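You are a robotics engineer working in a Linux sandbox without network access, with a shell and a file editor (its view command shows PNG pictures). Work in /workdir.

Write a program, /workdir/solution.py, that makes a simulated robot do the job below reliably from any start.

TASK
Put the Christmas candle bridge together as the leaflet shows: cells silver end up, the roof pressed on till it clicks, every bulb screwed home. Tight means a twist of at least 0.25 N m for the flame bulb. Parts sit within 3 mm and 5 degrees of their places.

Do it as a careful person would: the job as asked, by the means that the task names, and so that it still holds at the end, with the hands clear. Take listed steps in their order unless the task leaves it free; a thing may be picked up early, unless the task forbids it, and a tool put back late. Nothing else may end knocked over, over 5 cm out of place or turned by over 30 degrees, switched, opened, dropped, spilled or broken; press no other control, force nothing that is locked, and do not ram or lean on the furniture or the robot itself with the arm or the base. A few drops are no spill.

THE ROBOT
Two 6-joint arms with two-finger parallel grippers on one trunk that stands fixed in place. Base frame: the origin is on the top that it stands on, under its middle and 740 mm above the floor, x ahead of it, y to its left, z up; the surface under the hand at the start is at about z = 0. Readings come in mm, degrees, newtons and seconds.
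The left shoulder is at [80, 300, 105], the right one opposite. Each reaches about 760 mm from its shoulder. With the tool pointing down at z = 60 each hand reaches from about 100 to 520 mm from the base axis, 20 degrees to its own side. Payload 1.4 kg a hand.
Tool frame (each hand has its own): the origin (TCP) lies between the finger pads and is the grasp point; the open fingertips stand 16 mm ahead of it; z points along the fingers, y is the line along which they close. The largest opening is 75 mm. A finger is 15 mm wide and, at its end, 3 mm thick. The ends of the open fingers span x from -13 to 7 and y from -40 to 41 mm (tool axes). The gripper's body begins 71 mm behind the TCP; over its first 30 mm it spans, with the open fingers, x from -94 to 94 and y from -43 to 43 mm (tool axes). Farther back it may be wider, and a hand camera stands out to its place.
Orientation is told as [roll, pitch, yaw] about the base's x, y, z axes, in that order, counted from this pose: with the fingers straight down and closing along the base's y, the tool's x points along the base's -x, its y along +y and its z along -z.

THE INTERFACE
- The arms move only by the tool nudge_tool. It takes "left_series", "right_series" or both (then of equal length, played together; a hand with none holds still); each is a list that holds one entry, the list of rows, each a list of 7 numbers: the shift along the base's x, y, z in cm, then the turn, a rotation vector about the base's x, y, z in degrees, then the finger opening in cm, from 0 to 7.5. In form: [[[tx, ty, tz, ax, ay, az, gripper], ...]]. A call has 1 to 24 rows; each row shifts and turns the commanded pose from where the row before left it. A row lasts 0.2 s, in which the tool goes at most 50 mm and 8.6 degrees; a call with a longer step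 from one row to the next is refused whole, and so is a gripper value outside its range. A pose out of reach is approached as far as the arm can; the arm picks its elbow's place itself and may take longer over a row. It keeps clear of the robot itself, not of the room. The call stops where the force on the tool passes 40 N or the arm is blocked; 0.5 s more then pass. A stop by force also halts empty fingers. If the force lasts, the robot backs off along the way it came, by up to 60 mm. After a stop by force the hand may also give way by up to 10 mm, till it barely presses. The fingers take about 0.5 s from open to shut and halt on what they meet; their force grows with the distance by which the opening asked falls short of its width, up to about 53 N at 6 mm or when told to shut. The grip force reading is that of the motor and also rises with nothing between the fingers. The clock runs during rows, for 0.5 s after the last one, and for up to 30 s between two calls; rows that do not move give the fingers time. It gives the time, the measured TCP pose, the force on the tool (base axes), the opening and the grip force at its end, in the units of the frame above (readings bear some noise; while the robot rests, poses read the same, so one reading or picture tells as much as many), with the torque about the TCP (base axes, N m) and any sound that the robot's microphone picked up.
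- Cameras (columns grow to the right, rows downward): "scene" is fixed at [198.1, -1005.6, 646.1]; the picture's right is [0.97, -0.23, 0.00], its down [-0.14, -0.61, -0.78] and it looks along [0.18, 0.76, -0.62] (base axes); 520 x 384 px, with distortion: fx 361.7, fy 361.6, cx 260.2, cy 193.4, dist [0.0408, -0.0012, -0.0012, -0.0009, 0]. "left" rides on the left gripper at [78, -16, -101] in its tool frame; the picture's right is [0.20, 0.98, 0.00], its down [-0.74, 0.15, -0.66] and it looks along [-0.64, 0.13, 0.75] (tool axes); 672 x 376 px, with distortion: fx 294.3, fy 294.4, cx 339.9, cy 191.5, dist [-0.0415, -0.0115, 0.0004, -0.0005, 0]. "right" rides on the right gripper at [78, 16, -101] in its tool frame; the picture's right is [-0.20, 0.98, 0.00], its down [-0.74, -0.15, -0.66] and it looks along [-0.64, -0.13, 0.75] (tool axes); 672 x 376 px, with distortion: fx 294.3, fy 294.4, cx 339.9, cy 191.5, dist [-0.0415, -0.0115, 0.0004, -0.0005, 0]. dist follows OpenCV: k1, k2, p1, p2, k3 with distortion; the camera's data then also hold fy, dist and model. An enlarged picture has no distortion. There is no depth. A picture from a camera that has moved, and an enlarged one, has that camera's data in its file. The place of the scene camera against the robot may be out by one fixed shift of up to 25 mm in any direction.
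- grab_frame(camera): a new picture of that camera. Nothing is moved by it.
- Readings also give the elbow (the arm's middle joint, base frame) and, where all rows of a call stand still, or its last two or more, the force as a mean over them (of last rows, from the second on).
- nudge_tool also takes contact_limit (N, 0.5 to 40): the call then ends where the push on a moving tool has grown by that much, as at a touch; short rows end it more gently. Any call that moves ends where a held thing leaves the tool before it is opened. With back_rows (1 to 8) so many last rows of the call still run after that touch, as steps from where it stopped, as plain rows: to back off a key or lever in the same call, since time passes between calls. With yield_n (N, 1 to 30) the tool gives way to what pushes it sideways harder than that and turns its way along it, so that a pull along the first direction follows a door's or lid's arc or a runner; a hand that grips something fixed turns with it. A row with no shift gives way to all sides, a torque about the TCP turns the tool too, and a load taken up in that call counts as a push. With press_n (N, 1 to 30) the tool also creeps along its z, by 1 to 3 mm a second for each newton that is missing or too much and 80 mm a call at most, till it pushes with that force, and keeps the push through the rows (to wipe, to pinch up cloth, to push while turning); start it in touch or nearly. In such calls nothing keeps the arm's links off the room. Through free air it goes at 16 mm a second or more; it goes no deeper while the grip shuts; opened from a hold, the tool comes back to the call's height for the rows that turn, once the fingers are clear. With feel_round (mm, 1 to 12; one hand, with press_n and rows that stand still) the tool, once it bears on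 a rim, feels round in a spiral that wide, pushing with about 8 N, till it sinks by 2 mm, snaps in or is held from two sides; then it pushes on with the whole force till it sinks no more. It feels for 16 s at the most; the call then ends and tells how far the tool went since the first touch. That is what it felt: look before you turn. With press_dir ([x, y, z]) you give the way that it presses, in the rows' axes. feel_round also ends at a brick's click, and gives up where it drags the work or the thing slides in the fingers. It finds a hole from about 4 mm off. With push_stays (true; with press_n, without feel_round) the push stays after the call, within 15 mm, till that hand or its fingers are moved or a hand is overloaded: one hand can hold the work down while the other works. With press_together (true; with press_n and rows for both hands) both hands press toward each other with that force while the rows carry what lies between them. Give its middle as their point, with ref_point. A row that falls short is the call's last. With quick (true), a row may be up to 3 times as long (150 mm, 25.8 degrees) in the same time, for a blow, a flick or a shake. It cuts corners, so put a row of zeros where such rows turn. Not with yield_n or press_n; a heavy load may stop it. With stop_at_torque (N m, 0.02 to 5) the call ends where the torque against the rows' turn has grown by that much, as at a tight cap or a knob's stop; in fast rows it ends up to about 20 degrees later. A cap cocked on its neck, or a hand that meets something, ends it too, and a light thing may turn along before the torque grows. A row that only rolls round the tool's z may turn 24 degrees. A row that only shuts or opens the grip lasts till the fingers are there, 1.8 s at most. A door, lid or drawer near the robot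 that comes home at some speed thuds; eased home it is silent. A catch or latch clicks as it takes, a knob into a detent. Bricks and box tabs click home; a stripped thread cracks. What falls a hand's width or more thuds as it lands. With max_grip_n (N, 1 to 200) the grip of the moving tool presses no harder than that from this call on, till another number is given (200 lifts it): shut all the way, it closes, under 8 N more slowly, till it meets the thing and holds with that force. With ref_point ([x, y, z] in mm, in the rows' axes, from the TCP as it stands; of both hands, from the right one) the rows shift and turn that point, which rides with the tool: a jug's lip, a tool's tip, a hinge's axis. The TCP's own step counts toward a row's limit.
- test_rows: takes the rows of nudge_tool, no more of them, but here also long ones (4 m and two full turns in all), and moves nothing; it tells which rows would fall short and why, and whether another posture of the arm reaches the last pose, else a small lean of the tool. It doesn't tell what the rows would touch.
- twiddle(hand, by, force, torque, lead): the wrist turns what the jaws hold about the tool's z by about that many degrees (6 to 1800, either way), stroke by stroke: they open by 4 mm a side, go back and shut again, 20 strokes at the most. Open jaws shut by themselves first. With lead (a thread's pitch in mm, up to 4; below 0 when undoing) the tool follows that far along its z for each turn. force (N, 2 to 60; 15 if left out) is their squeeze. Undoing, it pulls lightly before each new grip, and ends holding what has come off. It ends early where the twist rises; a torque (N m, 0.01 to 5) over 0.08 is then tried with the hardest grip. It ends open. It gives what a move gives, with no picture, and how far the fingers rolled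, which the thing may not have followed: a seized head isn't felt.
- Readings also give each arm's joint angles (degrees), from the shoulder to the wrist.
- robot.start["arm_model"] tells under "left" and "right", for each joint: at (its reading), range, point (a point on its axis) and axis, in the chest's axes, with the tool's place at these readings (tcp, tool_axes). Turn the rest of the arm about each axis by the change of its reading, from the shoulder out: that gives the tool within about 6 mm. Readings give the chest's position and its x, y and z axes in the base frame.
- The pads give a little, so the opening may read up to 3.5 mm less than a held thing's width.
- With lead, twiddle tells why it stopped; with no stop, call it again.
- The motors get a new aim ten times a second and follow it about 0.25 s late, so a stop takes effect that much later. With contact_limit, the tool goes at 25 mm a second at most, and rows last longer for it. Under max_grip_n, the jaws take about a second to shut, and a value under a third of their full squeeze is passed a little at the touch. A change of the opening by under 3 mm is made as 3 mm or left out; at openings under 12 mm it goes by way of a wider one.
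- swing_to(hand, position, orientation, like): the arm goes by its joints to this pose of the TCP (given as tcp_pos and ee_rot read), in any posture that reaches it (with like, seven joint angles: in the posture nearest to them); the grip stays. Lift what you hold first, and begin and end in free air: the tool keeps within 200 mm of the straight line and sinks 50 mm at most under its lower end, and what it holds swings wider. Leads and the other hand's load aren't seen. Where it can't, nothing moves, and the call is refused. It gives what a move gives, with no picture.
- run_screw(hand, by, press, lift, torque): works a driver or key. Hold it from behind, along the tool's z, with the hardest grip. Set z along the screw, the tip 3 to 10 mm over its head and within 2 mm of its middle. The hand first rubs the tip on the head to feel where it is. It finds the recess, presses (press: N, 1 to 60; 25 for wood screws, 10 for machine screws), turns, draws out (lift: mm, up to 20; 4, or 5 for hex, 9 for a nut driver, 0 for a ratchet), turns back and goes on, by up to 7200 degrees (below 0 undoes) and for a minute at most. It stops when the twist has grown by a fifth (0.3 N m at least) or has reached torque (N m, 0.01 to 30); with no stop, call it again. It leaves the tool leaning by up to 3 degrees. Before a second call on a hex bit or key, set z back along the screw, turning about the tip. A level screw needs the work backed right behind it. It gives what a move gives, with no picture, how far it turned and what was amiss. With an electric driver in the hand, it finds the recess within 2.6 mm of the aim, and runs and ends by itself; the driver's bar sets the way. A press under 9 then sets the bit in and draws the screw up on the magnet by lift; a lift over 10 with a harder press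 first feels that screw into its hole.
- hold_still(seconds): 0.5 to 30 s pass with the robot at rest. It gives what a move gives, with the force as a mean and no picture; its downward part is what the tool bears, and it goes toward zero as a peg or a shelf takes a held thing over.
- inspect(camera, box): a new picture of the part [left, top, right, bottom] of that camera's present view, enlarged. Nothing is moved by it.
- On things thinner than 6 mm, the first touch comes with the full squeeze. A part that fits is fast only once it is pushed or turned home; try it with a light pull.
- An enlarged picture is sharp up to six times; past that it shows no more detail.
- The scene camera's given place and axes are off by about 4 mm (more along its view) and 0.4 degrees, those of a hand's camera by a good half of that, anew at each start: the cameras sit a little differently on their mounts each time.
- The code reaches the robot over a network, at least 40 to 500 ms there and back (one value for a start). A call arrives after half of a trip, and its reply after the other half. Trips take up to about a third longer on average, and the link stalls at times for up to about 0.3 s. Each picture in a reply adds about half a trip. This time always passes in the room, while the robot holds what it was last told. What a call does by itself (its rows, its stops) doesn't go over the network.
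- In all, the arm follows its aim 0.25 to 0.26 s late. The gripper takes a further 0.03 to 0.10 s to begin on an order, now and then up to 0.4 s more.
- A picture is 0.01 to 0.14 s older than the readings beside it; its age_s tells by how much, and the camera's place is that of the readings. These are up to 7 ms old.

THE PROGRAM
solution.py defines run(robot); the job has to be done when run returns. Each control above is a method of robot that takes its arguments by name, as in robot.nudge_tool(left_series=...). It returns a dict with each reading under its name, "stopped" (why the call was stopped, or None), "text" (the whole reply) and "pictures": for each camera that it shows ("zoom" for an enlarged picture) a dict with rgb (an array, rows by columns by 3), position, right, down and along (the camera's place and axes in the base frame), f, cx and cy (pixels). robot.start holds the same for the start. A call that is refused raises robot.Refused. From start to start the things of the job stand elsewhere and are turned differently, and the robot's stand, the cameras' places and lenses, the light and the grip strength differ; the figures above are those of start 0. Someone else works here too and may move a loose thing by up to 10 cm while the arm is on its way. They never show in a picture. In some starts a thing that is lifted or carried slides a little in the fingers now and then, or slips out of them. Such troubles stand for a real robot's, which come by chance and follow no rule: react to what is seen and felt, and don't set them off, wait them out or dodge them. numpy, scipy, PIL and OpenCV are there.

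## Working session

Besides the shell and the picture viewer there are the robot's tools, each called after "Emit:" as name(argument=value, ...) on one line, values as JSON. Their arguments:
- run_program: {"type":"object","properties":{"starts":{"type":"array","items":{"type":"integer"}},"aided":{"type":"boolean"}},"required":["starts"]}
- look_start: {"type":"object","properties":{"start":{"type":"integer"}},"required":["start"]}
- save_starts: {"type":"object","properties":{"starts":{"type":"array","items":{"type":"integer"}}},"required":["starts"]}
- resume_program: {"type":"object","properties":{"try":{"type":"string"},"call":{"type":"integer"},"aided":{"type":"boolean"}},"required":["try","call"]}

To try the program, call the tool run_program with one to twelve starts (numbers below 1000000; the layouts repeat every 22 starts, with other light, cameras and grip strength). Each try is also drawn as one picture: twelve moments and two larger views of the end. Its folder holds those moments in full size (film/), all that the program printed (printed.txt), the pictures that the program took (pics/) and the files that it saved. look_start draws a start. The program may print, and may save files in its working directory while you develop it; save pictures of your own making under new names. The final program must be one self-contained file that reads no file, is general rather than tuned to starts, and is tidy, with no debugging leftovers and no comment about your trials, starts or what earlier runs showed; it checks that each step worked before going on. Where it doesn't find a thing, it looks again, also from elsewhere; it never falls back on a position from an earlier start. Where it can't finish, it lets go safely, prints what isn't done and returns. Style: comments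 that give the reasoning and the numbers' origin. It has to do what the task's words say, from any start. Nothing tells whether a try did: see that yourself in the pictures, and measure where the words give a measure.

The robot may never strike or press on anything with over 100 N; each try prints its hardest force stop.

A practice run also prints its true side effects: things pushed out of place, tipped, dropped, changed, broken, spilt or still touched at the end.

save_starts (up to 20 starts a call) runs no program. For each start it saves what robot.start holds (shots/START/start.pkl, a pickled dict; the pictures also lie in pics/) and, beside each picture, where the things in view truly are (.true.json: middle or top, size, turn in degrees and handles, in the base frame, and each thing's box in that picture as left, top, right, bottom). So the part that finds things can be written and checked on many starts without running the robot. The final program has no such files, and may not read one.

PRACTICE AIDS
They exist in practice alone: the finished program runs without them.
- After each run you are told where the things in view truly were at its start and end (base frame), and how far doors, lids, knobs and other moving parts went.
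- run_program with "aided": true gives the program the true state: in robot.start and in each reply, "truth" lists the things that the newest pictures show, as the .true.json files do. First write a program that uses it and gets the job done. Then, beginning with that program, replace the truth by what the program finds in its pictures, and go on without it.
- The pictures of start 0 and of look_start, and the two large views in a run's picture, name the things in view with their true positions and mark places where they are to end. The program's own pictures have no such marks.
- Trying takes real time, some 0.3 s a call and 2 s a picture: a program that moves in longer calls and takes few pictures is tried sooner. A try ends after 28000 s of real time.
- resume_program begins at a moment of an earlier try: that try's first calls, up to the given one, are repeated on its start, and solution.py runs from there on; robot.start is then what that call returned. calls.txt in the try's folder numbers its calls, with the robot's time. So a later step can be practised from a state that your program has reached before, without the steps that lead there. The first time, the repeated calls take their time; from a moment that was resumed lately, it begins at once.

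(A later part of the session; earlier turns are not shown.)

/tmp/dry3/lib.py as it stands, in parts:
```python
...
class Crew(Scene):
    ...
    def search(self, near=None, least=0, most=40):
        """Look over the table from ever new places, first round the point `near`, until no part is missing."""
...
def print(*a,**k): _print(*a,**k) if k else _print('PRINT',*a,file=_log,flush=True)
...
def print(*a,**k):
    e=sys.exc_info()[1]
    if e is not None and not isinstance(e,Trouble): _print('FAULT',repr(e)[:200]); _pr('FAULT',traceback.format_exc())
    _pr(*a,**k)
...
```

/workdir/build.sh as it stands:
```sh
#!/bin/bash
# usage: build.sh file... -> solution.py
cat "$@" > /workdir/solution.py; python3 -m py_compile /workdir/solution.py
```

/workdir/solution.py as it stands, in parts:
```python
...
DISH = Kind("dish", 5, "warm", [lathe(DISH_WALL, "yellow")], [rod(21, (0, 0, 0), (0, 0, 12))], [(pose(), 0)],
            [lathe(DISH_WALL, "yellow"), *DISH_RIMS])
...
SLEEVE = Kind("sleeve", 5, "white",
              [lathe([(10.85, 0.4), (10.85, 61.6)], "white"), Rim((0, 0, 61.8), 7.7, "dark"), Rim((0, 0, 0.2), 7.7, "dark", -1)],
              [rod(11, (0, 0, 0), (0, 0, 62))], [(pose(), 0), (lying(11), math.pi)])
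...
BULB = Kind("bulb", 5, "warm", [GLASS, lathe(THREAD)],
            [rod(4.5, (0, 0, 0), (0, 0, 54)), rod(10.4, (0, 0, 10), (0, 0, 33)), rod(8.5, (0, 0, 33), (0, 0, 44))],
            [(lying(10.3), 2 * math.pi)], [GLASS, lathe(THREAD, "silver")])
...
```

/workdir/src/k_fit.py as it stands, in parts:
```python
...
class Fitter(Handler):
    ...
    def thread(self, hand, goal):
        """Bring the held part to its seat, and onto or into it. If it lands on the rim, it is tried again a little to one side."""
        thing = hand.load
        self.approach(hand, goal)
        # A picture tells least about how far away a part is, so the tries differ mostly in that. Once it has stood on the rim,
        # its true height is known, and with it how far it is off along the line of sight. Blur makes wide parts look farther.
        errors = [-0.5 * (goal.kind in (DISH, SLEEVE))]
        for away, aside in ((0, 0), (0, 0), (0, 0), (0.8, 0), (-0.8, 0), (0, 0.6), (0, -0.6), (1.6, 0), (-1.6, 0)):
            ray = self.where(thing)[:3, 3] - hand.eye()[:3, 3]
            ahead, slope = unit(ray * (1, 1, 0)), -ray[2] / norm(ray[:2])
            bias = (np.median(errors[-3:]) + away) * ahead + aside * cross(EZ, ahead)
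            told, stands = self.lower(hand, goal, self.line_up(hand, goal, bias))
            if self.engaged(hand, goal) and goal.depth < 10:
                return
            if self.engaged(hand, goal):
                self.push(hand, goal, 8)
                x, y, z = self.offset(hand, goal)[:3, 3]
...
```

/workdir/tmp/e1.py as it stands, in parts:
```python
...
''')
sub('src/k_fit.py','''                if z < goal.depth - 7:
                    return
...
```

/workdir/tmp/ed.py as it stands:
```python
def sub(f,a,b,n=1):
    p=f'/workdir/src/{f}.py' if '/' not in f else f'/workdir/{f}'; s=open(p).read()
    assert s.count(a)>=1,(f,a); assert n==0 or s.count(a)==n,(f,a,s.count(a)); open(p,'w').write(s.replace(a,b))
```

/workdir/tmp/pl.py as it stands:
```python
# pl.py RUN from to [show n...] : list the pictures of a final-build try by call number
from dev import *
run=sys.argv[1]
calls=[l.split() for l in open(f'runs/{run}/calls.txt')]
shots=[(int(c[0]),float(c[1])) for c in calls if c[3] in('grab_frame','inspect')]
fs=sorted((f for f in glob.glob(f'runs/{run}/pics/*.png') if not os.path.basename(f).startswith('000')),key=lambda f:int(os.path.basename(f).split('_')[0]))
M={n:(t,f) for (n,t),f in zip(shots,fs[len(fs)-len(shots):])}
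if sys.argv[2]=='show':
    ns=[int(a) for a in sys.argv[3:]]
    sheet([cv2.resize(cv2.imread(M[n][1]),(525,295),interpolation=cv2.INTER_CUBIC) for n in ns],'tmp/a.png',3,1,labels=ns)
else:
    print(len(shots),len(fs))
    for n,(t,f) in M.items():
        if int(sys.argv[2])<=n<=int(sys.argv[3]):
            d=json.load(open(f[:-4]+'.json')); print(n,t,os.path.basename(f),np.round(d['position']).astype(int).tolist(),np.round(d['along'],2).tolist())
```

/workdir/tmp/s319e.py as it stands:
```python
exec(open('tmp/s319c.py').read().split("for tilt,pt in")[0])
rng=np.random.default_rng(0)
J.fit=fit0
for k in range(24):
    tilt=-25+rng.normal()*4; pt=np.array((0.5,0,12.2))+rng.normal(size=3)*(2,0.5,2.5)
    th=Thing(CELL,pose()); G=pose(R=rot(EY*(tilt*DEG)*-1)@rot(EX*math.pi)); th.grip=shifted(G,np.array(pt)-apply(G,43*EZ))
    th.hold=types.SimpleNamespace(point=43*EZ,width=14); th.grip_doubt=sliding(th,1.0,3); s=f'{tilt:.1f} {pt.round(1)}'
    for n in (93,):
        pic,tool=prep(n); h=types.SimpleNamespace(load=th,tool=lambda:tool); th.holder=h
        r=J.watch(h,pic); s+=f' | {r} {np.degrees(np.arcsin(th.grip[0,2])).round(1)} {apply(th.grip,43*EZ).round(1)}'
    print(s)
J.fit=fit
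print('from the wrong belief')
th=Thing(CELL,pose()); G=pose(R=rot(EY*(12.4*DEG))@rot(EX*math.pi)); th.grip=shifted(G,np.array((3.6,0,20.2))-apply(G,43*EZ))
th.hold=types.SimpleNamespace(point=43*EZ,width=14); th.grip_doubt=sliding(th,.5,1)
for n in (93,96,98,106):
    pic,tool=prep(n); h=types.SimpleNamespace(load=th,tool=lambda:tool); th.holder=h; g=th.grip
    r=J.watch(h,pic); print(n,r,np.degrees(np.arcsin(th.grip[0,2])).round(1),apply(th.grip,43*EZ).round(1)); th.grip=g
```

```bash
cd /workdir && ./py tmp/pl.py 047_start319 880 1500 | awk '{printf "%s %s %s %s %s %s | ", $1,$2,substr($3,length($3)-8,5),$4,$5,$6; if(NR%4==0) print ""}'
```

```text
697 697     | 886 1334.0 _zoom [416, -332, 197] | 893 1347.5 _zoom [302, -429, 193] | 898 1369.3 right [313, -724, 174] | 
899 1369.8 _zoom [313, -724, 174] | 901 1372.0 _zoom [314, -724, 147] | 905 1377.8 _zoom [316, -722, 177] | 908 1389.6 right [226, -186, 164] | 
909 1390.1 _zoom [226, -186, 164] | 914 1397.2 right [227, -186, 162] | 917 1406.9 right [232, -130, 186] | 918 1407.5 _zoom [232, -130, 186] | 
920 1409.6 _zoom [227, -128, 161] | 924 1416.3 _zoom [232, -128, 187] | 926 1421.8 right [284, -94, 159] | 927 1422.2 _zoom [284, -94, 159] | 
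929 1424.2 _zoom [284, -94, 140] | 931 1426.3 _zoom [283, -94, 137] | 933 1428.1 _zoom [284, -93, 136] | 937 1432.8 _zoom [286, -94, 127] | 
940 1437.4 _zoom [285, -93, 162] | 942 1443.3 right [402, -266, 222] | 943 1443.8 _zoom [402, -266, 222] | 950 1456.5 _zoom [331, -72, 199] | 
957 1473.0 _zoom [328, -75, 202] | 964 1489.2 _zoom [328, -74, 200] | 973 1508.0 _zoom [332, -73, 199] | 983 1527.7 _zoom [330, -74, 199] | 
993 1547.7 _zoom [330, -75, 199] | 1002 1566.1 _zoom [330, -72, 199] | 1009 1579.8 _zoom [329, -228, 192] | 1013 1593.3 right [365, -469, 123] | 
1014 1594.0 _zoom [365, -469, 123] | 1016 1596.1 _zoom [366, -465, 93] | 1021 1603.2 _zoom [368, -465, 121] | 1024 1610.8 right [232, -392, 121] | 
1025 1611.3 _zoom [232, -392, 121] | 1030 1618.8 right [230, -391, 125] | 1033 1628.3 right [231, -282, 181] | 1034 1628.8 _zoom [231, -282, 181] | 
1036 1631.0 _zoom [223, -279, 154] | 1040 1637.8 _zoom [229, -283, 181] | 1043 1645.0 right [318, -471, 182] | 1044 1645.5 _zoom [318, -471, 182] | 
1046 1647.4 _zoom [316, -469, 162] | 1050 1652.3 _zoom [317, -469, 151] | 1053 1656.1 _zoom [318, -470, 184] | 1055 1659.3 right [329, -454, 235] | 
1056 1659.9 _zoom [329, -454, 235] | 1063 1672.5 _zoom [384, -258, 214] | 1070 1688.4 _zoom [380, -260, 214] | 1078 1705.2 _zoom [381, -258, 214] | 
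1085 1720.7 _zoom [381, -259, 212] | 1095 1739.6 _zoom [379, -258, 213] | 1104 1757.4 _zoom [380, -258, 211] | 1114 1776.7 _zoom [380, -257, 210] | 
1122 1792.0 _zoom [316, -304, 208] | 1126 1801.8 right [227, -629, 62] | 1127 1802.2 _zoom [227, -629, 62] | 1129 1804.3 _zoom [226, -630, 33] | 
1134 1811.5 _zoom [228, -632, 61] | 1137 1820.8 right [119, -36, 63] | 1138 1821.3 _zoom [119, -36, 63] | 1143 1829.0 right [122, -35, 61] | 
1145 1833.1 right [49, -31, 301] | 1147 1837.0 right [275, 45, 311] | 1149 1842.2 right [83, -491, 288] | 1151 1847.8 right [300, -359, 305] | 
1155 1862.2 _left [251, -22, 184] | 1156 1862.6 _zoom [251, -22, 184] | 1158 1864.7 _zoom [251, -20, 160] | 1163 1871.9 _zoom [253, -22, 189] | 
1166 1879.5 _left [315, -134, 188] | 1167 1879.9 _zoom [315, -134, 188] | 1169 1882.1 _zoom [312, -137, 169] | 1171 1884.1 _zoom [312, -138, 171] | 
1173 1886.1 _zoom [314, -140, 169] | 1175 1888.1 _zoom [312, -137, 162] | 1177 1890.0 _zoom [314, -139, 168] | 1179 1891.9 _zoom [313, -138, 166] | 
1183 1896.4 _zoom [312, -137, 162] | 1185 1898.3 _zoom [313, -137, 165] | 1187 1900.1 _zoom [314, -136, 166] | 1188 1900.5 _left [314, -136, 166] | 
1189 1901.0 _zoom [314, -136, 166] | 1191 1903.2 _zoom [315, -140, 171] | 1193 1905.2 _zoom [316, -139, 164] | 1195 1907.1 _zoom [318, -141, 165] | 
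1197 1908.9 _zoom [318, -142, 162] | 1199 1910.9 _zoom [317, -140, 163] | 1203 1915.5 _zoom [316, -141, 162] | 1205 1917.5 _zoom [316, -141, 164] | 
1209 1922.0 _zoom [316, -141, 163] | 1211 1924.1 _zoom [316, -141, 166] | 1213 1925.9 _zoom [316, -140, 168] | 1215 1927.7 _zoom [314, -138, 164] | 
1217 1929.7 _zoom [317, -141, 171] | 1219 1931.8 _zoom [314, -139, 163] | 1221 1933.6 _zoom [314, -140, 164] | 1223 1935.5 _zoom [314, -141, 166] | 
1227 1940.1 _zoom [317, -145, 159] | 1229 1942.4 _zoom [316, -142, 164] | 1230 1942.7 _left [316, -142, 164] | 1231 1943.2 _zoom [316, -142, 164] | 
1235 1947.9 _zoom [316, -143, 161] | 1237 1949.9 _zoom [316, -143, 166] | 1239 1951.7 _zoom [314, -141, 164] | 1241 1953.5 _zoom [315, -140, 164] | 
1243 1955.3 _zoom [316, -142, 168] | 1245 1957.2 _zoom [316, -143, 168] | 1247 1959.0 _zoom [315, -142, 164] | 1251 1963.5 _zoom [318, -145, 159] | 
1253 1965.5 _zoom [316, -144, 162] | 1255 1967.5 _zoom [315, -140, 164] | 1257 1969.3 _zoom [316, -140, 169] | 1259 1971.0 _zoom [316, -138, 165] | 
1261 1973.0 _zoom [317, -139, 163] | 1263 1974.8 _zoom [318, -142, 164] | 1265 1976.6 _zoom [318, -142, 162] | 1267 1978.5 _zoom [317, -141, 163] | 
1271 1983.0 _zoom [318, -141, 161] | 1273 1985.0 _zoom [317, -140, 163] | 1275 1986.8 _zoom [316, -140, 166] | 1277 1988.6 _zoom [316, -139, 166] | 
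1279 1990.4 _zoom [315, -140, 168] | 1281 1992.2 _zoom [314, -140, 165] | 1283 1994.0 _zoom [314, -140, 165] | 1285 1995.8 _zoom [314, -142, 167] | 
1287 1997.6 _zoom [315, -141, 166] | 1289 1999.4 _zoom [316, -140, 163] | 1293 2003.8 _zoom [318, -145, 159] | 1295 2005.8 _zoom [318, -144, 161] | 
1297 2007.8 _zoom [317, -140, 163] | 1299 2009.5 _zoom [317, -141, 166] | 1301 2011.5 _zoom [318, -140, 166] | 1303 2013.3 _zoom [319, -142, 168] | 
1305 2015.1 _zoom [318, -141, 162] | 1307 2016.8 _zoom [318, -142, 165] | 1311 2021.7 _zoom [320, -144, 159] | 1313 2023.9 _zoom [319, -143, 162] | 
1316 2031.7 _left [189, -89, 190] | 1317 2032.2 _zoom [189, -89, 190] | 1322 2039.3 _left [186, -90, 190] | 1324 2042.6 _left [151, -87, 327] | 
1326 2046.8 _left [188, -90, 192] | 1327 2047.3 _zoom [188, -90, 192] | 1329 2049.3 _zoom [188, -88, 162] | 1333 2055.1 _zoom [187, -87, 190] | 
1335 2061.2 _left [335, -125, 187] | 1336 2061.7 _zoom [335, -125, 187] | 1338 2064.0 _zoom [334, -124, 165] | 1340 2065.8 _zoom [334, -126, 168] | 
1342 2067.6 _zoom [334, -126, 164] | 1346 2072.0 _zoom [336, -129, 162] | 1348 2074.1 _zoom [336, -129, 166] | 1350 2076.1 _zoom [332, -124, 165] | 
1352 2078.1 _zoom [335, -127, 170] | 1354 2080.1 _zoom [334, -125, 164] | 1356 2081.9 _zoom [334, -126, 165] | 1360 2086.3 _zoom [336, -128, 160] | 
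1362 2088.5 _zoom [335, -127, 162] | 1364 2090.3 _zoom [336, -126, 164] | 1368 2094.7 _zoom [336, -126, 161] | 1370 2096.7 _zoom [336, -126, 166] | 
1372 2098.5 _zoom [335, -125, 165] | 1374 2100.3 _zoom [335, -125, 166] | 1378 2105.0 _zoom [336, -126, 161] | 1380 2107.2 _zoom [335, -125, 166] | 
1382 2109.2 _zoom [337, -128, 170] | 1384 2111.1 _zoom [336, -127, 164] | 1388 2115.5 _zoom [339, -131, 158] | 1390 2117.6 _zoom [337, -128, 162] | 
1392 2119.6 _zoom [336, -127, 163] | 1394 2121.4 _zoom [335, -127, 164] | 1396 2123.3 _zoom [334, -127, 165] | 1400 2127.8 _zoom [335, -128, 161] | 
1402 2129.8 _zoom [334, -127, 167] | 1404 2131.6 _zoom [335, -126, 166] | 1406 2133.3 _zoom [335, -126, 165] | 1408 2135.1 _zoom [336, -126, 165] | 
1410 2137.2 _zoom [336, -126, 164] | 1412 2139.0 _zoom [337, -128, 165] | 1414 2140.8 _zoom [337, -127, 164] | 1416 2142.8 _zoom [337, -127, 162] | 
1420 2147.4 _zoom [339, -130, 159] | 1422 2149.4 _zoom [338, -128, 162] | 1424 2151.4 _zoom [336, -126, 164] | 1428 2155.9 _zoom [336, -126, 161] | 
1430 2158.0 _zoom [336, -125, 164] | 1432 2160.0 _zoom [336, -126, 166] | 1434 2162.0 _zoom [336, -127, 166] | 1436 2163.8 _zoom [338, -129, 164] | 
1438 2165.7 _zoom [337, -129, 161] | 1442 2170.1 _zoom [339, -132, 159] | 1444 2172.0 _zoom [339, -131, 161] | 1448 2181.3 _left [251, 4, 188] | 
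1449 2181.8 _zoom [251, 4, 188] | 1454 2189.2 _left [254, 2, 187] | 1457 2199.4 _left [379, -49, 309] | 1459 2202.6 _left [364, 55, 293] | 
1462 2210.1 _left [264, -41, 347] | 1464 2213.2 _left [228, -54, 364] | 1466 2217.3 _left [253, 4, 192] | 1467 2217.8 _zoom [253, 4, 192] | 
1469 2219.9 _zoom [251, 3, 162] | 1473 2226.1 _zoom [253, 4, 190] | 1476 2233.3 _left [312, -140, 191] | 1477 2233.8 _zoom [312, -140, 191] | 
1479 2235.9 _zoom [315, -137, 167] | 1481 2237.7 _zoom [316, -138, 168] | 1485 2242.3 _zoom [319, -141, 162] | 1487 2244.5 _zoom [317, -140, 168] | 
1489 2246.4 _zoom [318, -140, 170] | 1491 2248.2 _zoom [316, -139, 165] | 1493 2249.9 _zoom [316, -139, 166] | 1495 2251.8 _zoom [316, -140, 166] | 
1499 2256.4 _zoom [319, -144, 160] | 
```

```bash
cd /workdir && ./py tmp/pl.py 047_start319 show 1167 1179 1183 1205 1209 1227 1342 1346 1481 1485 1495 1499 && ./py tmp/pl.py 047_start319 1500 1900 | awk '{printf "%s %s %s %s %s | ", $1,substr($3,length($3)-8,5),$4,$5,$6; if(NR%5==0) print ""}'
```

```text
697     | 1501 _zoom [317, -142, 164] | 1503 _zoom [315, -138, 164] | 1505 _zoom [316, -139, 166] | 1507 _zoom [316, -140, 166] | 
1509 _zoom [315, -141, 167] | 1513 _zoom [318, -145, 159] | 1515 _zoom [317, -142, 164] | 1517 _zoom [315, -140, 166] | 1521 _zoom [314, -140, 162] | 
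1523 _zoom [316, -141, 167] | 1525 _zoom [316, -140, 167] | 1527 _zoom [316, -140, 167] | 1529 _zoom [318, -143, 167] | 1531 _zoom [318, -143, 161] | 
1533 _zoom [318, -142, 162] | 1535 _zoom [317, -140, 163] | 1537 _zoom [317, -140, 168] | 1539 _zoom [317, -139, 165] | 1543 _zoom [318, -142, 160] | 
1545 _zoom [318, -141, 163] | 1546 _left [318, -141, 163] | 1547 _zoom [318, -141, 163] | 1549 _zoom [318, -141, 167] | 1553 _zoom [318, -141, 161] | 
1555 _zoom [317, -140, 166] | 1557 _zoom [317, -139, 165] | 1559 _zoom [318, -141, 170] | 1561 _zoom [318, -140, 167] | 1563 _zoom [318, -139, 162] | 
1565 _zoom [319, -140, 166] | 1569 _zoom [321, -144, 159] | 1571 _zoom [319, -140, 162] | 1573 _zoom [317, -140, 164] | 1575 _zoom [316, -138, 165] | 
1577 _zoom [316, -140, 171] | 1579 _zoom [314, -139, 165] | 1581 _zoom [314, -140, 164] | 1584 _zoom [316, -143, 160] | 1586 _zoom [315, -142, 163] | 
1588 _zoom [316, -142, 166] | 1590 _zoom [317, -141, 164] | 1592 _zoom [318, -142, 166] | 1594 _zoom [318, -141, 162] | 1596 _zoom [320, -142, 166] | 
1598 _zoom [320, -142, 162] | 1602 _zoom [321, -144, 159] | 1604 _zoom [320, -144, 162] | 1607 _left [219, -149, 192] | 1608 _zoom [219, -149, 192] | 
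1613 _left [220, -149, 186] | 1615 _left [223, -76, 335] | 1617 _left [34, -140, 306] | 1619 _left [90, 48, 339] | 1621 _left [207, -167, 192] | 
1622 _zoom [207, -167, 192] | 1624 _zoom [204, -167, 164] | 1628 _zoom [204, -168, 188] | 1631 _left [378, -107, 177] | 1632 _zoom [378, -107, 177] | 
1634 _left [278, -202, 169] | 1635 _zoom [278, -202, 169] | 1637 _zoom [280, -199, 152] | 1639 _zoom [279, -200, 162] | 1641 _zoom [278, -199, 157] | 
1643 _zoom [278, -199, 157] | 1646 _zoom [278, -199, 150] | 1649 _zoom [277, -196, 179] | 1654 right [363, -332, 237] | 1655 _zoom [363, -332, 237] | 
1663 _zoom [346, -128, 216] | 1670 _zoom [342, -130, 215] | 1677 _zoom [342, -130, 214] | 1684 _zoom [342, -130, 214] | 1691 _zoom [341, -129, 213] | 
1698 _zoom [340, -129, 214] | 1706 _zoom [342, -128, 214] | 1715 _zoom [337, -128, 213] | 1719 right [304, -644, 119] | 1723 right [458, -368, 312] | 
1725 right [274, -400, 345] | 1727 right [319, -610, 150] | 1728 _zoom [319, -610, 150] | 1731 right [164, -499, 302] | 1734 right [247, -370, 319] | 
1736 right [337, -336, 344] | 1738 right [480, -445, 162] | 1739 _zoom [480, -445, 162] | 1741 _zoom [484, -441, 133] | 1748 _zoom [486, -444, 157] | 
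1751 right [154, -76, 156] | 1752 _zoom [154, -76, 156] | 1757 right [155, -75, 156] | 1760 right [187, -144, 178] | 1761 _zoom [187, -144, 178] | 
1763 _zoom [184, -148, 149] | 1767 _zoom [186, -145, 177] | 1770 right [349, -175, 205] | 1771 _zoom [349, -175, 205] | 1773 _zoom [349, -177, 186] | 
1775 _zoom [351, -176, 183] | 1777 _zoom [349, -176, 182] | 1779 _zoom [348, -174, 181] | 1781 _zoom [349, -174, 182] | 1785 _zoom [350, -175, 173] | 
1788 _zoom [351, -175, 210] | 1791 right [339, -406, 238] | 1792 _zoom [339, -406, 238] | 1800 _zoom [357, -184, 218] | 1808 _zoom [355, -184, 219] | 
1815 _zoom [355, -183, 220] | 1822 _zoom [357, -185, 217] | 1831 _zoom [357, -183, 216] | 1840 _zoom [357, -182, 215] | 1849 _zoom [359, -183, 216] | 
1858 _zoom [358, -183, 214] | 1866 _zoom [297, -338, 211] | 
```

View /workdir/tmp/a.png

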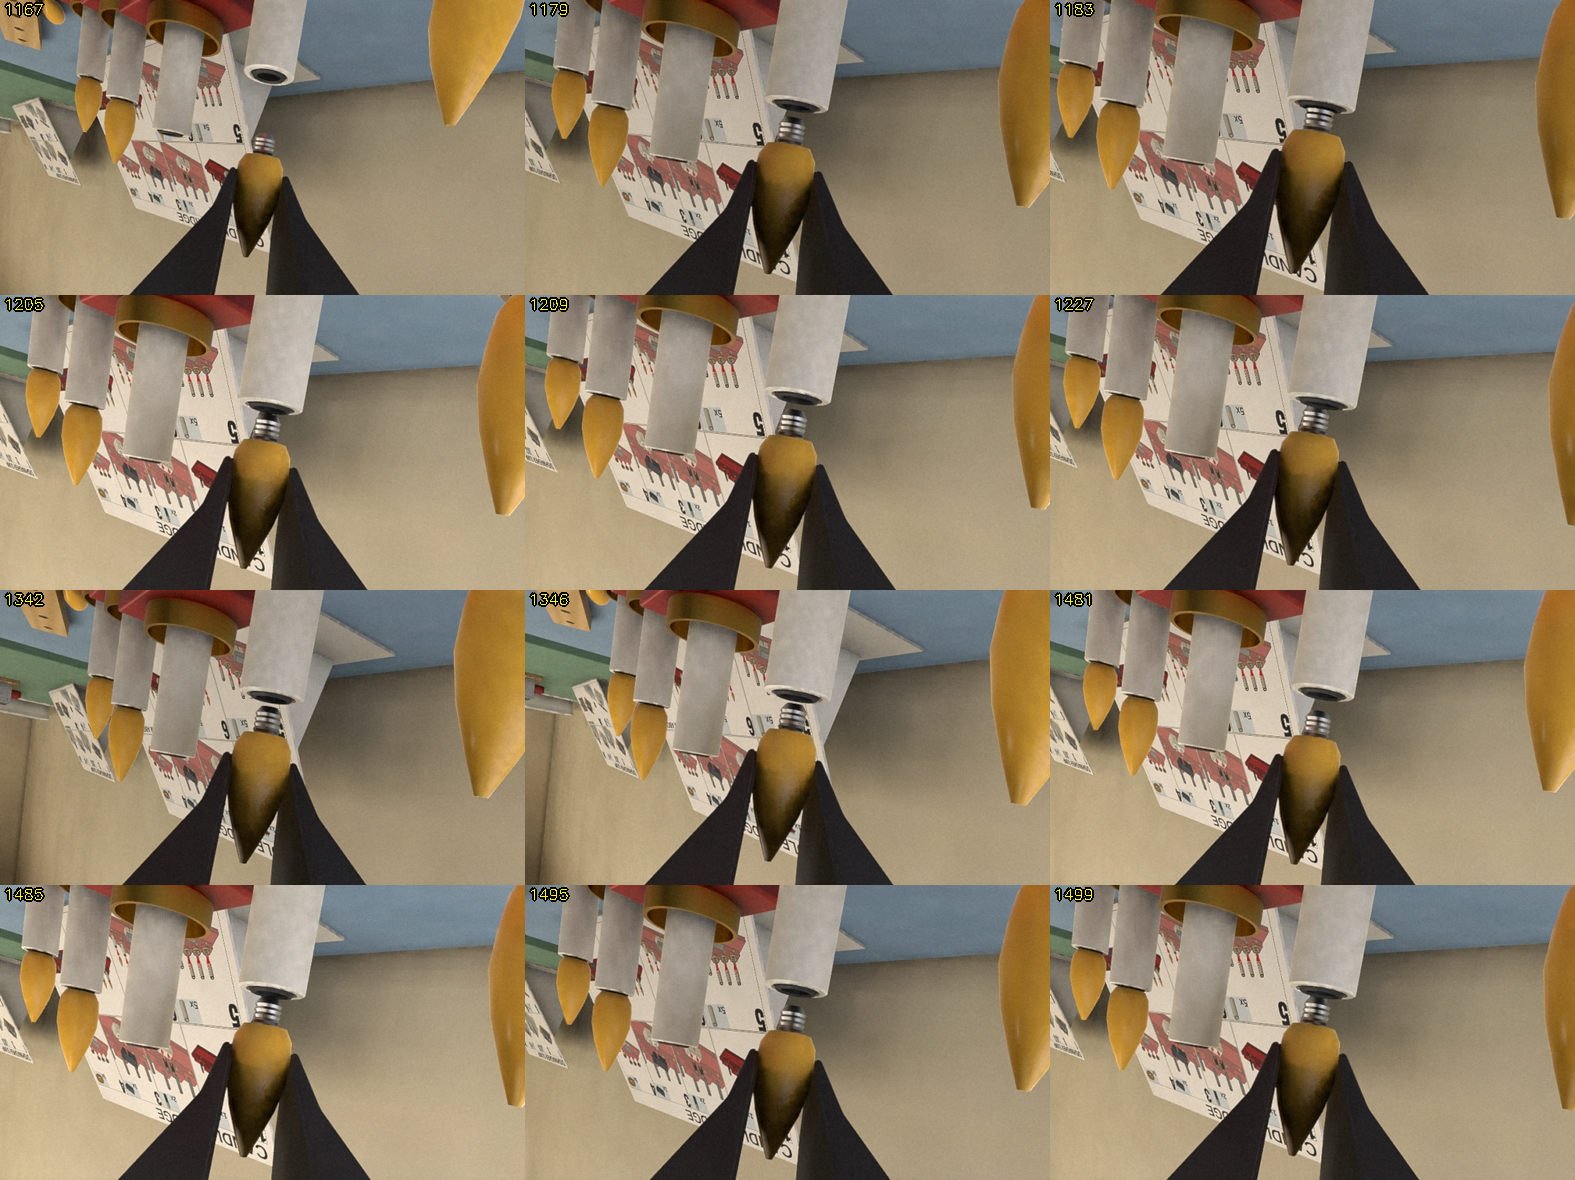

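```bash
cd /workdir && python3 - <<'E'
import glob,re,collections
cnt=collections.defaultdict(collections.Counter)
for f in sorted(glob.glob('runs/03[3-9]*/dev.txt')+glob.glob('runs/04*/dev.txt')):
    cur=None
    for l in open(f).read().split('\n')+['[0] == x']:
        m=re.search(r'thread (\w+) .*lean (-?\d+)',l)
        if cur and (m or re.search(r'take |== |examine|press ',l) and not (cur[0] in('cell','dish','sleeve') and 'press' in l)):
            cnt[cur[0]][cur[1]]+=1
            if cur[0]=='bulb' and cur[1]>2: print(f,cur)
            cur=None
        if m: cur=[m.group(1),0,False,int(m.group(2)),l.split()[0]]
        elif cur and ' swing ' in l:
            if not cur[2]: cur[1]+=1
            cur[2]=True
        elif cur and ' sight ' in l: cur[2]=False
for k,v in cnt.items(): print(k,sorted(v.items()))
E
```

```text
runs/033_start68/dev.txt ['bulb', 3, False, 58, '[844]']
runs/033_start69/dev.txt ['bulb', 7, False, 70, '[779]']
runs/033_start69/dev.txt ['bulb', 3, False, 46, '[1173]']
runs/033_start73/dev.txt ['bulb', 7, False, 56, '[583]']
runs/033_start73/dev.txt ['bulb', 7, False, 55, '[732]']
runs/033_start73/dev.txt ['bulb', 3, False, 54, '[991]']
runs/033_start73/dev.txt ['bulb', 3, False, 55, '[1119]']
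runs/033_start83/dev.txt ['bulb', 9, False, 63, '[533]']
runs/033_start83/dev.txt ['bulb', 3, False, 55, '[935]']
runs/033_start83/dev.txt ['bulb', 5, False, 60, '[1122]']
runs/033_start84/dev.txt ['bulb', 3, False, 55, '[615]']
runs/033_start84/dev.txt ['bulb', 7, False, 65, '[1040]']
runs/034_start70/dev.txt ['bulb', 3, False, 48, '[978]']
runs/034_start71/dev.txt ['bulb', 3, False, 47, '[791]']
runs/034_start71/dev.txt ['bulb', 5, False, 56, '[1062]']
runs/034_start71/dev.txt ['bulb', 7, False, 61, '[1191]']
runs/034_start74/dev.txt ['bulb', 5, False, 55, '[1004]']
runs/034_start74/dev.txt ['bulb', 3, False, 48, '[1350]']
runs/034_start90/dev.txt ['bulb', 3, False, 59, '[783]']
runs/034_start90/dev.txt ['bulb', 5, False, 56, '[1044]']
runs/034_start90/dev.txt ['bulb', 3, False, 55, '[1200]']
runs/034_start90/dev.txt ['bulb', 3, False, 56, '[1344]']
runs/035_start75/dev.txt ['bulb', 3, False, 56, '[602]']
runs/035_start75/dev.txt ['bulb', 5, False, 55, '[728]']
runs/035_start75/dev.txt ['bulb', 3, False, 55, '[996]']
runs/035_start75/dev.txt ['bulb', 5, False, 54, '[1136]']
runs/035_start76/dev.txt ['bulb', 5, False, 55, '[1178]']
runs/035_start80/dev.txt ['bulb', 3, False, 72, '[1314]']
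runs/035_start80/dev.txt ['bulb', 3, False, 46, '[1443]']
runs/035_start80/dev.txt ['bulb', 3, False, 67, '[1723]']
runs/035_start81/dev.txt ['bulb', 3, False, 55, '[829]']
runs/035_start81/dev.txt ['bulb', 3, False, 61, '[990]']
runs/035_start81/dev.txt ['bulb', 9, False, 56, '[1124]']
runs/035_start96/dev.txt ['bulb', 3, False, 70, '[737]']
runs/035_start96/dev.txt ['bulb', 3, False, 60, '[999]']
runs/035_start96/dev.txt ['bulb', 3, False, 56, '[1285]']
runs/036_start57/dev.txt ['bulb', 5, False, 55, '[546]']
runs/036_start57/dev.txt ['bulb', 7, False, 55, '[642]']
runs/036_start57/dev.txt ['bulb', 5, False, 56, '[807]']
runs/036_start57/dev.txt ['bulb', 5, False, 56, '[965]']
runs/036_start57/dev.txt ['bulb', 7, False, 47, '[1109]']
runs/036_start82/dev.txt ['bulb', 5, False, 55, '[642]']
runs/036_start82/dev.txt ['bulb', 3, False, 54, '[1019]']
runs/036_start82/dev.txt ['bulb', 3, False, 55, '[1144]']
runs/036_start85/dev.txt ['bulb', 7, False, 44, '[731]']
runs/036_start85/dev.txt ['bulb', 7, False, 48, '[997]']
runs/036_start85/dev.txt ['bulb', 9, False, 55, '[1333]']
runs/039_start64/dev.txt ['bulb', 15, False, 57, '[1351]']
runs/040_start64/dev.txt ['bulb', 3, False, 54, '[1581]']
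runs/042_start102/dev.txt ['bulb', 9, False, 61, '[747]']
runs/042_start102/dev.txt ['bulb', 5, False, 55, '[898]']
runs/042_start102/dev.txt ['bulb', 3, False, 55, '[1187]']
runs/042_start107/dev.txt ['bulb', 13, False, 53, '[1099]']
runs/042_start108/dev.txt ['bulb', 7, False, 55, '[954]']
runs/042_start108/dev.txt ['bulb', 3, False, 60, '[1279]']
runs/042_start123/dev.txt ['bulb', 3, False, 56, '[1107]']
runs/042_start123/dev.txt ['bulb', 13, False, 57, '[1244]']
runs/043_start105/dev.txt ['bulb', 9, False, 63, '[552]']
runs/043_start105/dev.txt ['bulb', 5, False, 67, '[702]']
runs/043_start105/dev.txt ['bulb', 3, False, 55, '[1025]']
runs/043_start106/dev.txt ['bulb', 9, False, 60, '[748]']
runs/043_start106/dev.txt ['bulb', 5, False, 54, '[1077]']
runs/043_start112/dev.txt ['bulb', 3, False, 56, '[993]']
runs/043_start112/dev.txt ['bulb', 11, False, 48, '[1150]']
runs/046_start217/dev.txt ['bulb', 3, False, 56, '[876]']
runs/046_start217/dev.txt ['bulb', 5, False, 56, '[1019]']
runs/046_start220/dev.txt ['bulb', 4, True, 56, '[922]']
runs/046_start220/dev.txt ['bulb', 3, False, 61, '[974]']
runs/046_start222/dev.txt ['bulb', 15, False, 65, '[855]']
runs/046_start222/dev.txt ['bulb', 3, False, 66, '[1341]']
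cell [(1, 62), (2, 1), (3, 2), (5, 1)]
the [(1, 18), (3, 9), (5, 3), (7, 1), (9, 3), (11, 1)]
dish [(0, 3), (1, 78), (2, 1), (3, 44), (5, 16), (7, 6), (9, 1), (11, 2), (12, 1), (13, 4), (15, 3), (18, 4)]
sleeve [(0, 2), (1, 81), (2, 16), (3, 29), (4, 3), (5, 14), (8, 4), (9, 4), (10, 1), (11, 2), (13, 1), (17, 3), (18, 2)]
bulb [(0, 2), (1, 87), (2, 1), (3, 33), (4, 1), (5, 15), (7, 10), (9, 6), (11, 1), (13, 2), (15, 2)]
```

```bash
cd /workdir && cat > tmp/e2.py <<'E'
from ed import sub
sub('src/k_fit.py','''        for away, aside in ((0, 0), (0, 0), (0, 0), (0.8, 0), (-0.8, 0), (0, 0.6), (0, -0.6), (1.6, 0), (-1.6, 0)):
''','''        # A bulb is seen from nearly level, where its height tells nothing of that, so it is tried farther off too.
        far = [(way * mm, 0) for mm in (1.6,) + (2.4, 3.2) * (goal.kind is BULB) for way in (1, -1)]
        for away, aside in [(0, 0)] * 3 + [(0.8, 0), (-0.8, 0), (0, 0.6), (0, -0.6)] + far:
''')
sub('src/k_fit.py','''        errors = [-0.5 * (goal.kind in (DISH, SLEEVE))]
        # A bulb is seen from nearly level, where its height tells nothing of that, so it is tried farther off too.
''','''        # A bulb is seen from nearly level, where its height tells nothing of that, so it is tried farther off too.
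        errors = [-0.5 * (goal.kind in (DISH, SLEEVE))]
''')
E
PYTHONPATH=tmp python3 tmp/e2.py && awk 'length>132{print FILENAME": "FNR}' src/*; cat tmp/alldry.sh; ./build.sh src/[a-z]_*.py src/z_run.txt; diff old/v047* solution.py 2>/dev/null || diff runs/047_start319/solution.py solution.py; time bash tmp/alldry.sh 11 3
```

```text
cd /workdir
one(){ DRY=/tmp/dry$1 ./py tmp/dry3.py $1 > /tmp/dry_$1.out 2>&1; }
export -f one
printf '%s\n' "$@" | xargs -P 2 -I{} bash -c 'one {}'
for k in "$@"; do echo "$k: $(grep -o 'done [0-9]*' /tmp/dry_$k.out) $(grep -o 'troubles.*' /tmp/dry_$k.out) takes $(grep -c '] take ' /tmp/dry$k/dev.txt) fine $(grep -c 'settled 1.2' /tmp/dry$k/dev.txt) odd: $(grep '] take ' /tmp/dry$k/dev.txt | grep -vE 'w (20.6 h 24|14 |42.4|41.8|21.6 h 45)' | sed -E 's/.*take ([a-z]*).* w /\1:/; s/ h /@/' | tr '\n' ' ') $(grep TROUBLE /tmp/dry$k/dev.txt | cut -c1-70 | head -3| tr '\n' ' ')"; done
2070a2071,2076
>         if straight and best[0].share < 0.9:  # tipped by 10 degrees and pushed back, it still suits four edges in five
>             S, T = in_axes(thing.grip_doubt + sliding(thing, 8, 14, across), tool[:3, :3]), self.where(thing)
>             fit = max((self.fit(pic, thing, S, turned(T @ pose(-out * EZ), tool[:3, 1] * tip * DEG, apply(T, thing.hold.point)))
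>                        for out in (-7, 0, 7, 14) for tip in (-16, -8, 0, 8, 16)), key=lambda f: f.hits - 0.6 * f.total)
>             if fit.share > max(best[0].share + 0.05, 0.85) and fit.hits > max(best[0].hits + 5, 60):
>                 best = fit, S
2300a2307
>         # A bulb is seen from nearly level, where its height tells nothing of that, so it is tried farther off too.
2302c2309,2310
<         for away, aside in ((0, 0), (0, 0), (0, 0), (0.8, 0), (-0.8, 0), (0, 0.6), (0, -0.6), (1.6, 0), (-1.6, 0)):
---
>         far = [(way * mm, 0) for mm in (1.6,) + (2.4, 3.2) * (goal.kind is BULB) for way in (1, -1)]
>         for away, aside in [(0, 0)] * 3 + [(0.8, 0), (-0.8, 0), (0, 0.6), (0, -0.6)] + far:
2314c2322
<                 if z < goal.depth - 7:
---
>                 if z < goal.depth - 15:  # in its seat it slides freely; less than this may be an error of sight and the arm's give
2316c2324
<                 self.lift(hand, 14)
---
>                 self.lift(hand, max(goal.depth - z + 7, 14))
2349c2357,2358
<             if kind is SLEEVE:  # a bare post has much the outline of a sleeve, but it is black
---
>             # A bare post has much the outline of a sleeve, and an open hole that of a cell's silver end; but they are dark.
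>             if kind is SLEEVE or kind is CELL and T[2, 3] < 5:
2070a2071,2076
>         if straight and best[0].share < 0.9:  # tipped by 10 degrees and pushed back, it still suits four edges in five
>             S, T = in_axes(thing.grip_doubt + sliding(thing, 8, 14, across), tool[:3, :3]), self.where(thing)
>             fit = max((self.fit(pic, thing, S, turned(T @ pose(-out * EZ), tool[:3, 1] * tip * DEG, apply(T, thing.hold.point)))
>                        for out in (-7, 0, 7, 14) for tip in (-16, -8, 0, 8, 16)), key=lambda f: f.hits - 0.6 * f.total)
>             if fit.share > max(best[0].share + 0.05, 0.85) and fit.hits > max(best[0].hits + 5, 60):
>                 best = fit, S
2300a2307
>         # A bulb is seen from nearly level, where its height tells nothing of that, so it is tried farther off too.
2302c2309,2310
<         for away, aside in ((0, 0), (0, 0), (0, 0), (0.8, 0), (-0.8, 0), (0, 0.6), (0, -0.6), (1.6, 0), (-1.6, 0)):
---
>         far = [(way * mm, 0) for mm in (1.6,) + (2.4, 3.2) * (goal.kind is BULB) for way in (1, -1)]
>         for away, aside in [(0, 0)] * 3 + [(0.8, 0), (-0.8, 0), (0, 0.6), (0, -0.6)] + far:
2314c2322
<                 if z < goal.depth - 7:
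---
>                 if z < goal.depth - 15:  # in its seat it slides freely; less than this may be an error of sight and the arm's give
2316c2324
<                 self.lift(hand, 14)
---
>                 self.lift(hand, max(goal.depth - z + 7, 14))
2349c2357,2358
<             if kind is SLEEVE:  # a bare post has much the outline of a sleeve, but it is black
---
>             # A bare post has much the outline of a sleeve, and an open hole that of a cell's silver end; but they are dark.
>             if kind is SLEEVE or kind is CELL and T[2, 3] < 5:
11: done 18 troubles 0 calls 441 t 1 cpu 73 takes 26 fine 1 odd: bulb:15@43.0  
3: done 18 troubles 0 calls 399 t 1 cpu 34 takes 22 fine 1 odd: bulb:20.6@18.0  
real	1m13.858s
user	1m44.048s
sys	0m3.515s
```

```bash
cd /workdir && ./py tmp/s319e.py | grep -v "^     " | tail -12; ls old | tail -3; cp solution.py old/v048; md5sum solution.py; ./py -c "
import ast,sys
ast.parse(open('solution.py').read()); print('ok')"; python3 -m pyflakes solution.py 2>&1 | head -5; head -30 solution.py
```

```text
-22.5 [-3.9  0.  13.9] | True -25.1 [-0.3 -0.3 14.5]
-21.0 [-0.7  0.9  8.9] | True -24.2 [ 0.9  0.  12.5]
-27.6 [ 2.4  0.  17.2] | True -25.1 [-0.3 -0.3 14.5]
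-24.2 [-0.8 -0.2  9.5] | True -24.0 [ 1.2  0.  12. ]
-30.1 [ 1.8  0.3 15.4] | True -25.0 [-0.2 -0.3 14.3]
-28.0 [ 3.9 -0.1 16.1] | True -25.1 [-0.4 -0.3 14.5]
-26.7 [-1.   0.1 14.8] | True -25.2 [-0.5 -0.3 14.7]
from the wrong belief
93 True -25.1 [-0.3 -0.3 14.4]
96 True -24.5 [ 0.6 -0.1 12.8]
98 True -24.4 [ 0.7 -0.  12.5]
106 True -28.3 [ 0.3 -0.1 13.4]
v042
v044
v047
80f2ba4d929453300605f1a97bcb76f1  solution.py
ok
python3.13: No module named pyflakes
"""Puts the Christmas candle bridge together: two cells, the roof, then a dish, a sleeve and a bulb on each of five posts.

The parts have under a millimetre of play, while the arms' readings are off by several. So everything is done by sight:
  * Each thing has a small solid model whose edges are fitted to the hands' pictures (Kind, fit_edges).
  * One Kalman filter holds the things' poses and the arms' errors, so every look also calibrates an arm (Belief).
  * Holds and ways are planned in joint space against these models; a part that cannot be fitted as it can be taken is put
    down and taken again, by the other hand if need be (Planner).
  * A part is lined up in enlarged pictures that show both it and its seat, set down softly, and looked at again once the
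    hand has left it. The roof's catch is checked by ear, a bulb by the torque that it bears (Fitter).
  * After any trouble the hands are freed, the table is looked over, and the work goes on from how things then stand (Job).

Lengths are in mm and angles in radians, unless a name or DEG says otherwise. The robot's sizes are those of its description
and arm model; the things' sizes and all colour limits were measured in pictures; the arms' friction and play were measured
by stepping their joints.
"""
import contextlib
import copy
import functools
import math

import cv2
import numpy as np
from scipy.spatial import ConvexHull
from scipy.spatial.transform import Rotation

cv2.setNumThreads(1)
HANDS = ("left", "right")
EX, EY, EZ = np.eye(3)
DEG = math.pi / 180
```

Emit:
run_program(starts=[333,336,339])

```text
start 333: the program ran to its end; ended at 2374 s after 1393 calls; force stops 0; side effects: none; picture: runs/048_start333/film.png
truly, at the start (base frame, mm): drip dish middle [551.0, 459.0, 6.0], turned 33.0 degrees; candle sleeve middle [314.0, 320.0, 31.0], turned 101.0 degrees; drip dish middle [523.0, 325.0, 6.0], turned -39.0 degrees; candle sleeve middle [278.0, 442.0, 31.0], turned -16.0 degrees; drip dish middle [213.0, 395.0, 6.0], turned 111.0 degrees; candle sleeve middle [452.0, 339.0, 31.0], turned 12.0 degrees; candle sleeve middle [269.0, 337.0, 31.0], turned -40.0 degrees; drip dish middle [260.0, 178.0, 6.0], turned 98.0 degrees; candle sleeve middle [339.0, 587.0, 31.0], turned -154.0 degrees; green cell middle [250.0, 129.0, 25.0], turned 110.0 degrees; green cell middle [323.0, -214.0, 25.0], turned -139.0 degrees; flame bulb middle [433.0, -127.0, 10.0], turned 118.0 degrees; flame bulb middle [443.0, -395.0, 10.0], turned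 11.0 degrees; flame bulb middle [456.0, -319.0, 10.0], turned 125.0 degrees; flame bulb middle [290.0, -374.0, 10.0], turned 10.0 degrees; flame bulb middle [210.0, -163.0, 10.0], turned 78.0 degrees
truly, at the end (base frame, mm): drip dish middle [411.0, 104.0, 94.0], turned -37.0 degrees; candle sleeve middle [411.0, 248.0, 74.0], turned 11.0 degrees; drip dish middle [411.0, 247.0, 46.0], turned 33.0 degrees; candle sleeve middle [410.0, 32.0, 98.0], turned -143.0 degrees; drip dish middle [411.0, 176.0, 70.0], turned 91.0 degrees; candle sleeve middle [411.0, 175.0, 98.0], turned 33.0 degrees; drip dish middle [410.0, 31.0, 70.0], turned 179.0 degrees; candle sleeve middle [409.0, -40.0, 74.0], turned 172.0 degrees; drip dish middle [410.0, -40.0, 46.0], turned 77.0 degrees; candle sleeve middle [411.0, 104.0, 122.0], turned 84.0 degrees; flame bulb middle [411.0, 104.0, 172.0], turned 93.0 degrees; flame bulb middle [411.0, 176.0, 148.0], turned 79.0 degrees; flame bulb middle [410.0, 32.0, 148.0], turned -91.0 degrees; flame bulb middle [410.0, -40.0, 124.0], turned 90.0 degrees; flame bulb middle [412.0, 248.0, 124.0], turned 23.0 degrees; cottage roof middle [341.0, 104.0, 67.0], turned -91.0 degrees
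The candle bridge is put together.

start 336: the program ran to its end; ended at 1906 s after 1296 calls; force stops 0; side effects: none; picture: runs/048_start336/film.png
truly, at the start (base frame, mm): drip dish middle [213.0, 450.0, 6.0], turned -1.0 degrees; candle sleeve middle [221.0, 396.0, 31.0], turned -154.0 degrees; drip dish middle [173.0, 58.0, 6.0], turned -112.0 degrees; candle sleeve middle [465.0, 291.0, 31.0], turned 160.0 degrees; drip dish middle [539.0, 110.0, 6.0], turned -63.0 degrees; candle sleeve middle [476.0, 207.0, 31.0], turned 107.0 degrees; drip dish middle [318.0, 248.0, 6.0], turned 131.0 degrees; candle sleeve middle [209.0, -15.0, 31.0], turned -143.0 degrees; drip dish middle [213.0, 188.0, 6.0], turned 73.0 degrees; candle sleeve middle [217.0, 302.0, 31.0], turned -135.0 degrees; green cell middle [201.0, -58.0, 25.0], turned 17.0 degrees; flame bulb middle [356.0, -568.0, 10.0], turned -88.0 degrees; flame bulb middle [265.0, -462.0, 10.0], turned -151.0 degrees; flame bulb middle [461.0, -529.0, 10.0], turned 30.0 degrees; flame bulb middle [347.0, -416.0, 10.0], turned -125.0 degrees; flame bulb middle [222.0, -418.0, 10.0], turned 168.0 degrees
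truly, at the end (base frame, mm): drip dish middle [413.0, 24.0, 70.0], turned 160.0 degrees; candle sleeve middle [413.0, 24.0, 98.0], turned 131.0 degrees; drip dish middle [413.0, -192.0, 46.0], turned -92.0 degrees; candle sleeve middle [413.0, -48.0, 122.0], turned 141.0 degrees; drip dish middle [413.0, -48.0, 94.0], turned -83.0 degrees; candle sleeve middle [413.0, -121.0, 98.0], turned 85.0 degrees; drip dish middle [413.0, -121.0, 70.0], turned 151.0 degrees; candle sleeve middle [413.0, -193.0, 74.0], turned 66.0 degrees; drip dish middle [413.0, 95.0, 46.0], turned 82.0 degrees; candle sleeve middle [413.0, 95.0, 74.0], turned 170.0 degrees; flame bulb middle [413.0, 95.0, 124.0], turned -19.0 degrees; flame bulb middle [413.0, -193.0, 124.0], turned -64.0 degrees; flame bulb middle [413.0, 23.0, 148.0], turned -48.0 degrees; flame bulb middle [413.0, -49.0, 172.0], turned 45.0 degrees; flame bulb middle [413.0, -121.0, 148.0], turned -24.0 degrees; cottage roof middle [343.0, -49.0, 67.0], turned -90.0 degrees
the roof: the right hand does not get to its place
the roof: the roof is not where it was
The candle bridge is put together.

start 339: the program ran to its end; ended at 1793 s after 1228 calls; force stops 0; side effects: none; picture: runs/048_start339/film.png
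truly, at the start (base frame, mm): drip dish middle [228.0, 145.0, 6.0], turned -114.0 degrees; drip dish middle [591.0, -10.0, 6.0], turned 115.0 degrees; candle sleeve middle [451.0, 122.0, 10.0], turned 93.0 degrees; drip dish middle [493.0, 167.0, 6.0], turned -149.0 degrees; candle sleeve middle [468.0, 65.0, 31.0], turned -85.0 degrees; drip dish middle [214.0, -332.0, 6.0], turned 167.0 degrees; candle sleeve middle [259.0, -214.0, 31.0], turned -180.0 degrees; drip dish middle [234.0, -18.0, 6.0], turned 133.0 degrees; candle sleeve middle [257.0, 81.0, 31.0], turned -23.0 degrees; green cell middle [182.0, -246.0, 25.0], turned -50.0 degrees; green cell middle [207.0, -413.0, 25.0], turned -139.0 degrees; flame bulb middle [195.0, -598.0, 10.0], turned 159.0 degrees; flame bulb middle [203.0, -539.0, 10.0], turned 104.0 degrees; flame bulb middle [286.0, -365.0, 10.0], turned 80.0 degrees; flame bulb middle [487.0, -693.0, 10.0], turned -66.0 degrees; flame bulb middle [471.0, -582.0, 10.0], turned -45.0 degrees
truly, at the end (base frame, mm): drip dish middle [411.0, -443.0, 46.0], turned 92.0 degrees; candle sleeve middle [412.0, -444.0, 74.0], turned -38.0 degrees; drip dish middle [413.0, -227.0, 70.0], turned -123.0 degrees; candle sleeve middle [413.0, -299.0, 122.0], turned -92.0 degrees; drip dish middle [413.0, -299.0, 94.0], turned 89.0 degrees; candle sleeve middle [414.0, -228.0, 98.0], turned -93.0 degrees; drip dish middle [413.0, -371.0, 70.0], turned 85.0 degrees; candle sleeve middle [414.0, -156.0, 74.0], turned 109.0 degrees; drip dish middle [414.0, -155.0, 46.0], turned 44.0 degrees; candle sleeve middle [413.0, -372.0, 98.0], turned -52.0 degrees; flame bulb middle [412.0, -443.0, 124.0], turned -102.0 degrees; flame bulb middle [413.0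, -299.0, 172.0], turned -89.0 degrees; flame bulb middle [413.0, -227.0, 148.0], turned 11.0 degrees; flame bulb middle [412.0, -371.0, 148.0], turned -41.0 degrees; flame bulb middle [414.0, -155.0, 124.0], turned 78.0 degrees; cottage roof middle [343.0, -299.0, 67.0], turned 90.0 degrees
dish 2: the dish has shifted in the fingers
dish 4: the dish does not sit in the fingers as it should
The candle bridge is put together.
```

```bash
cd /workdir && cat tmp/chk.py | head -40; ./py tmp/chk.py 048
```

```text
# chk.py RUNPREFIX : per try, the last close view of the first episodes at the cottage, and the clearest late scene view
from dev import *
ims=[]; labels=[]
for d in sorted(glob.glob(f'runs/{sys.argv[1]}*')):
    fs=sorted((f for f in glob.glob(d+'/pics/*.png') if not os.path.basename(f).startswith('000')),key=lambda f:int(os.path.basename(f).split('_')[0]))
    if len(fs)<100: continue
    def share(f,fn):
        b,g,r=np.moveaxis(cv2.resize(cv2.imread(f),(168,94),interpolation=cv2.INTER_AREA).astype(float)+4,-1,0); return fn(r,g,b).mean()
    red=lambda r,g,b:np.maximum(g,b)<0.6*r
    early=[f for f in fs[:len(fs)//3] if 'zoom' in f]; at=[share(f,red)>0.1 for f in early]
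    ends=[i for i in range(3,len(early)-1) if all(at[i-3:i+1]) and not at[i+1]]
    pick=[early[i] for i in ends[:3]]
    ims+=[cv2.resize(cv2.imread(f),(480,270)) for f in pick]; labels+=[d[9:]+' '+os.path.basename(f)[:-4] for f in pick]
    best=None
    for f in sorted(glob.glob(d+'/film/*.png'))[-3:]:
        im=cv2.imread(f); b,g,r=np.moveaxis(im.astype(float)+4,-1,0)
        m=cv2.dilate(cv2.erode(red(r,g,b).astype(np.uint8),np.ones((3,3),np.uint8)),np.ones((5,5),np.uint8)); n,_,st,ce=cv2.connectedComponentsWithStats(m); k=1+st[1:,4].argmax()
        if best is None or st[k,4]>0.8*best[0]: best=(st[k,4],f,im,ce[k])
    _,f,im,(u,v)=best
    ims.append(cv2.resize(cv2.getRectSubPix(im,(im.shape[1]*2//5,im.shape[1]*9//40),(u,v-12)),(480,270),interpolation=cv2.INTER_CUBIC)); labels.append(os.path.basename(f))
sheet(ims,'tmp/a.png',4,1,labels=labels)
```

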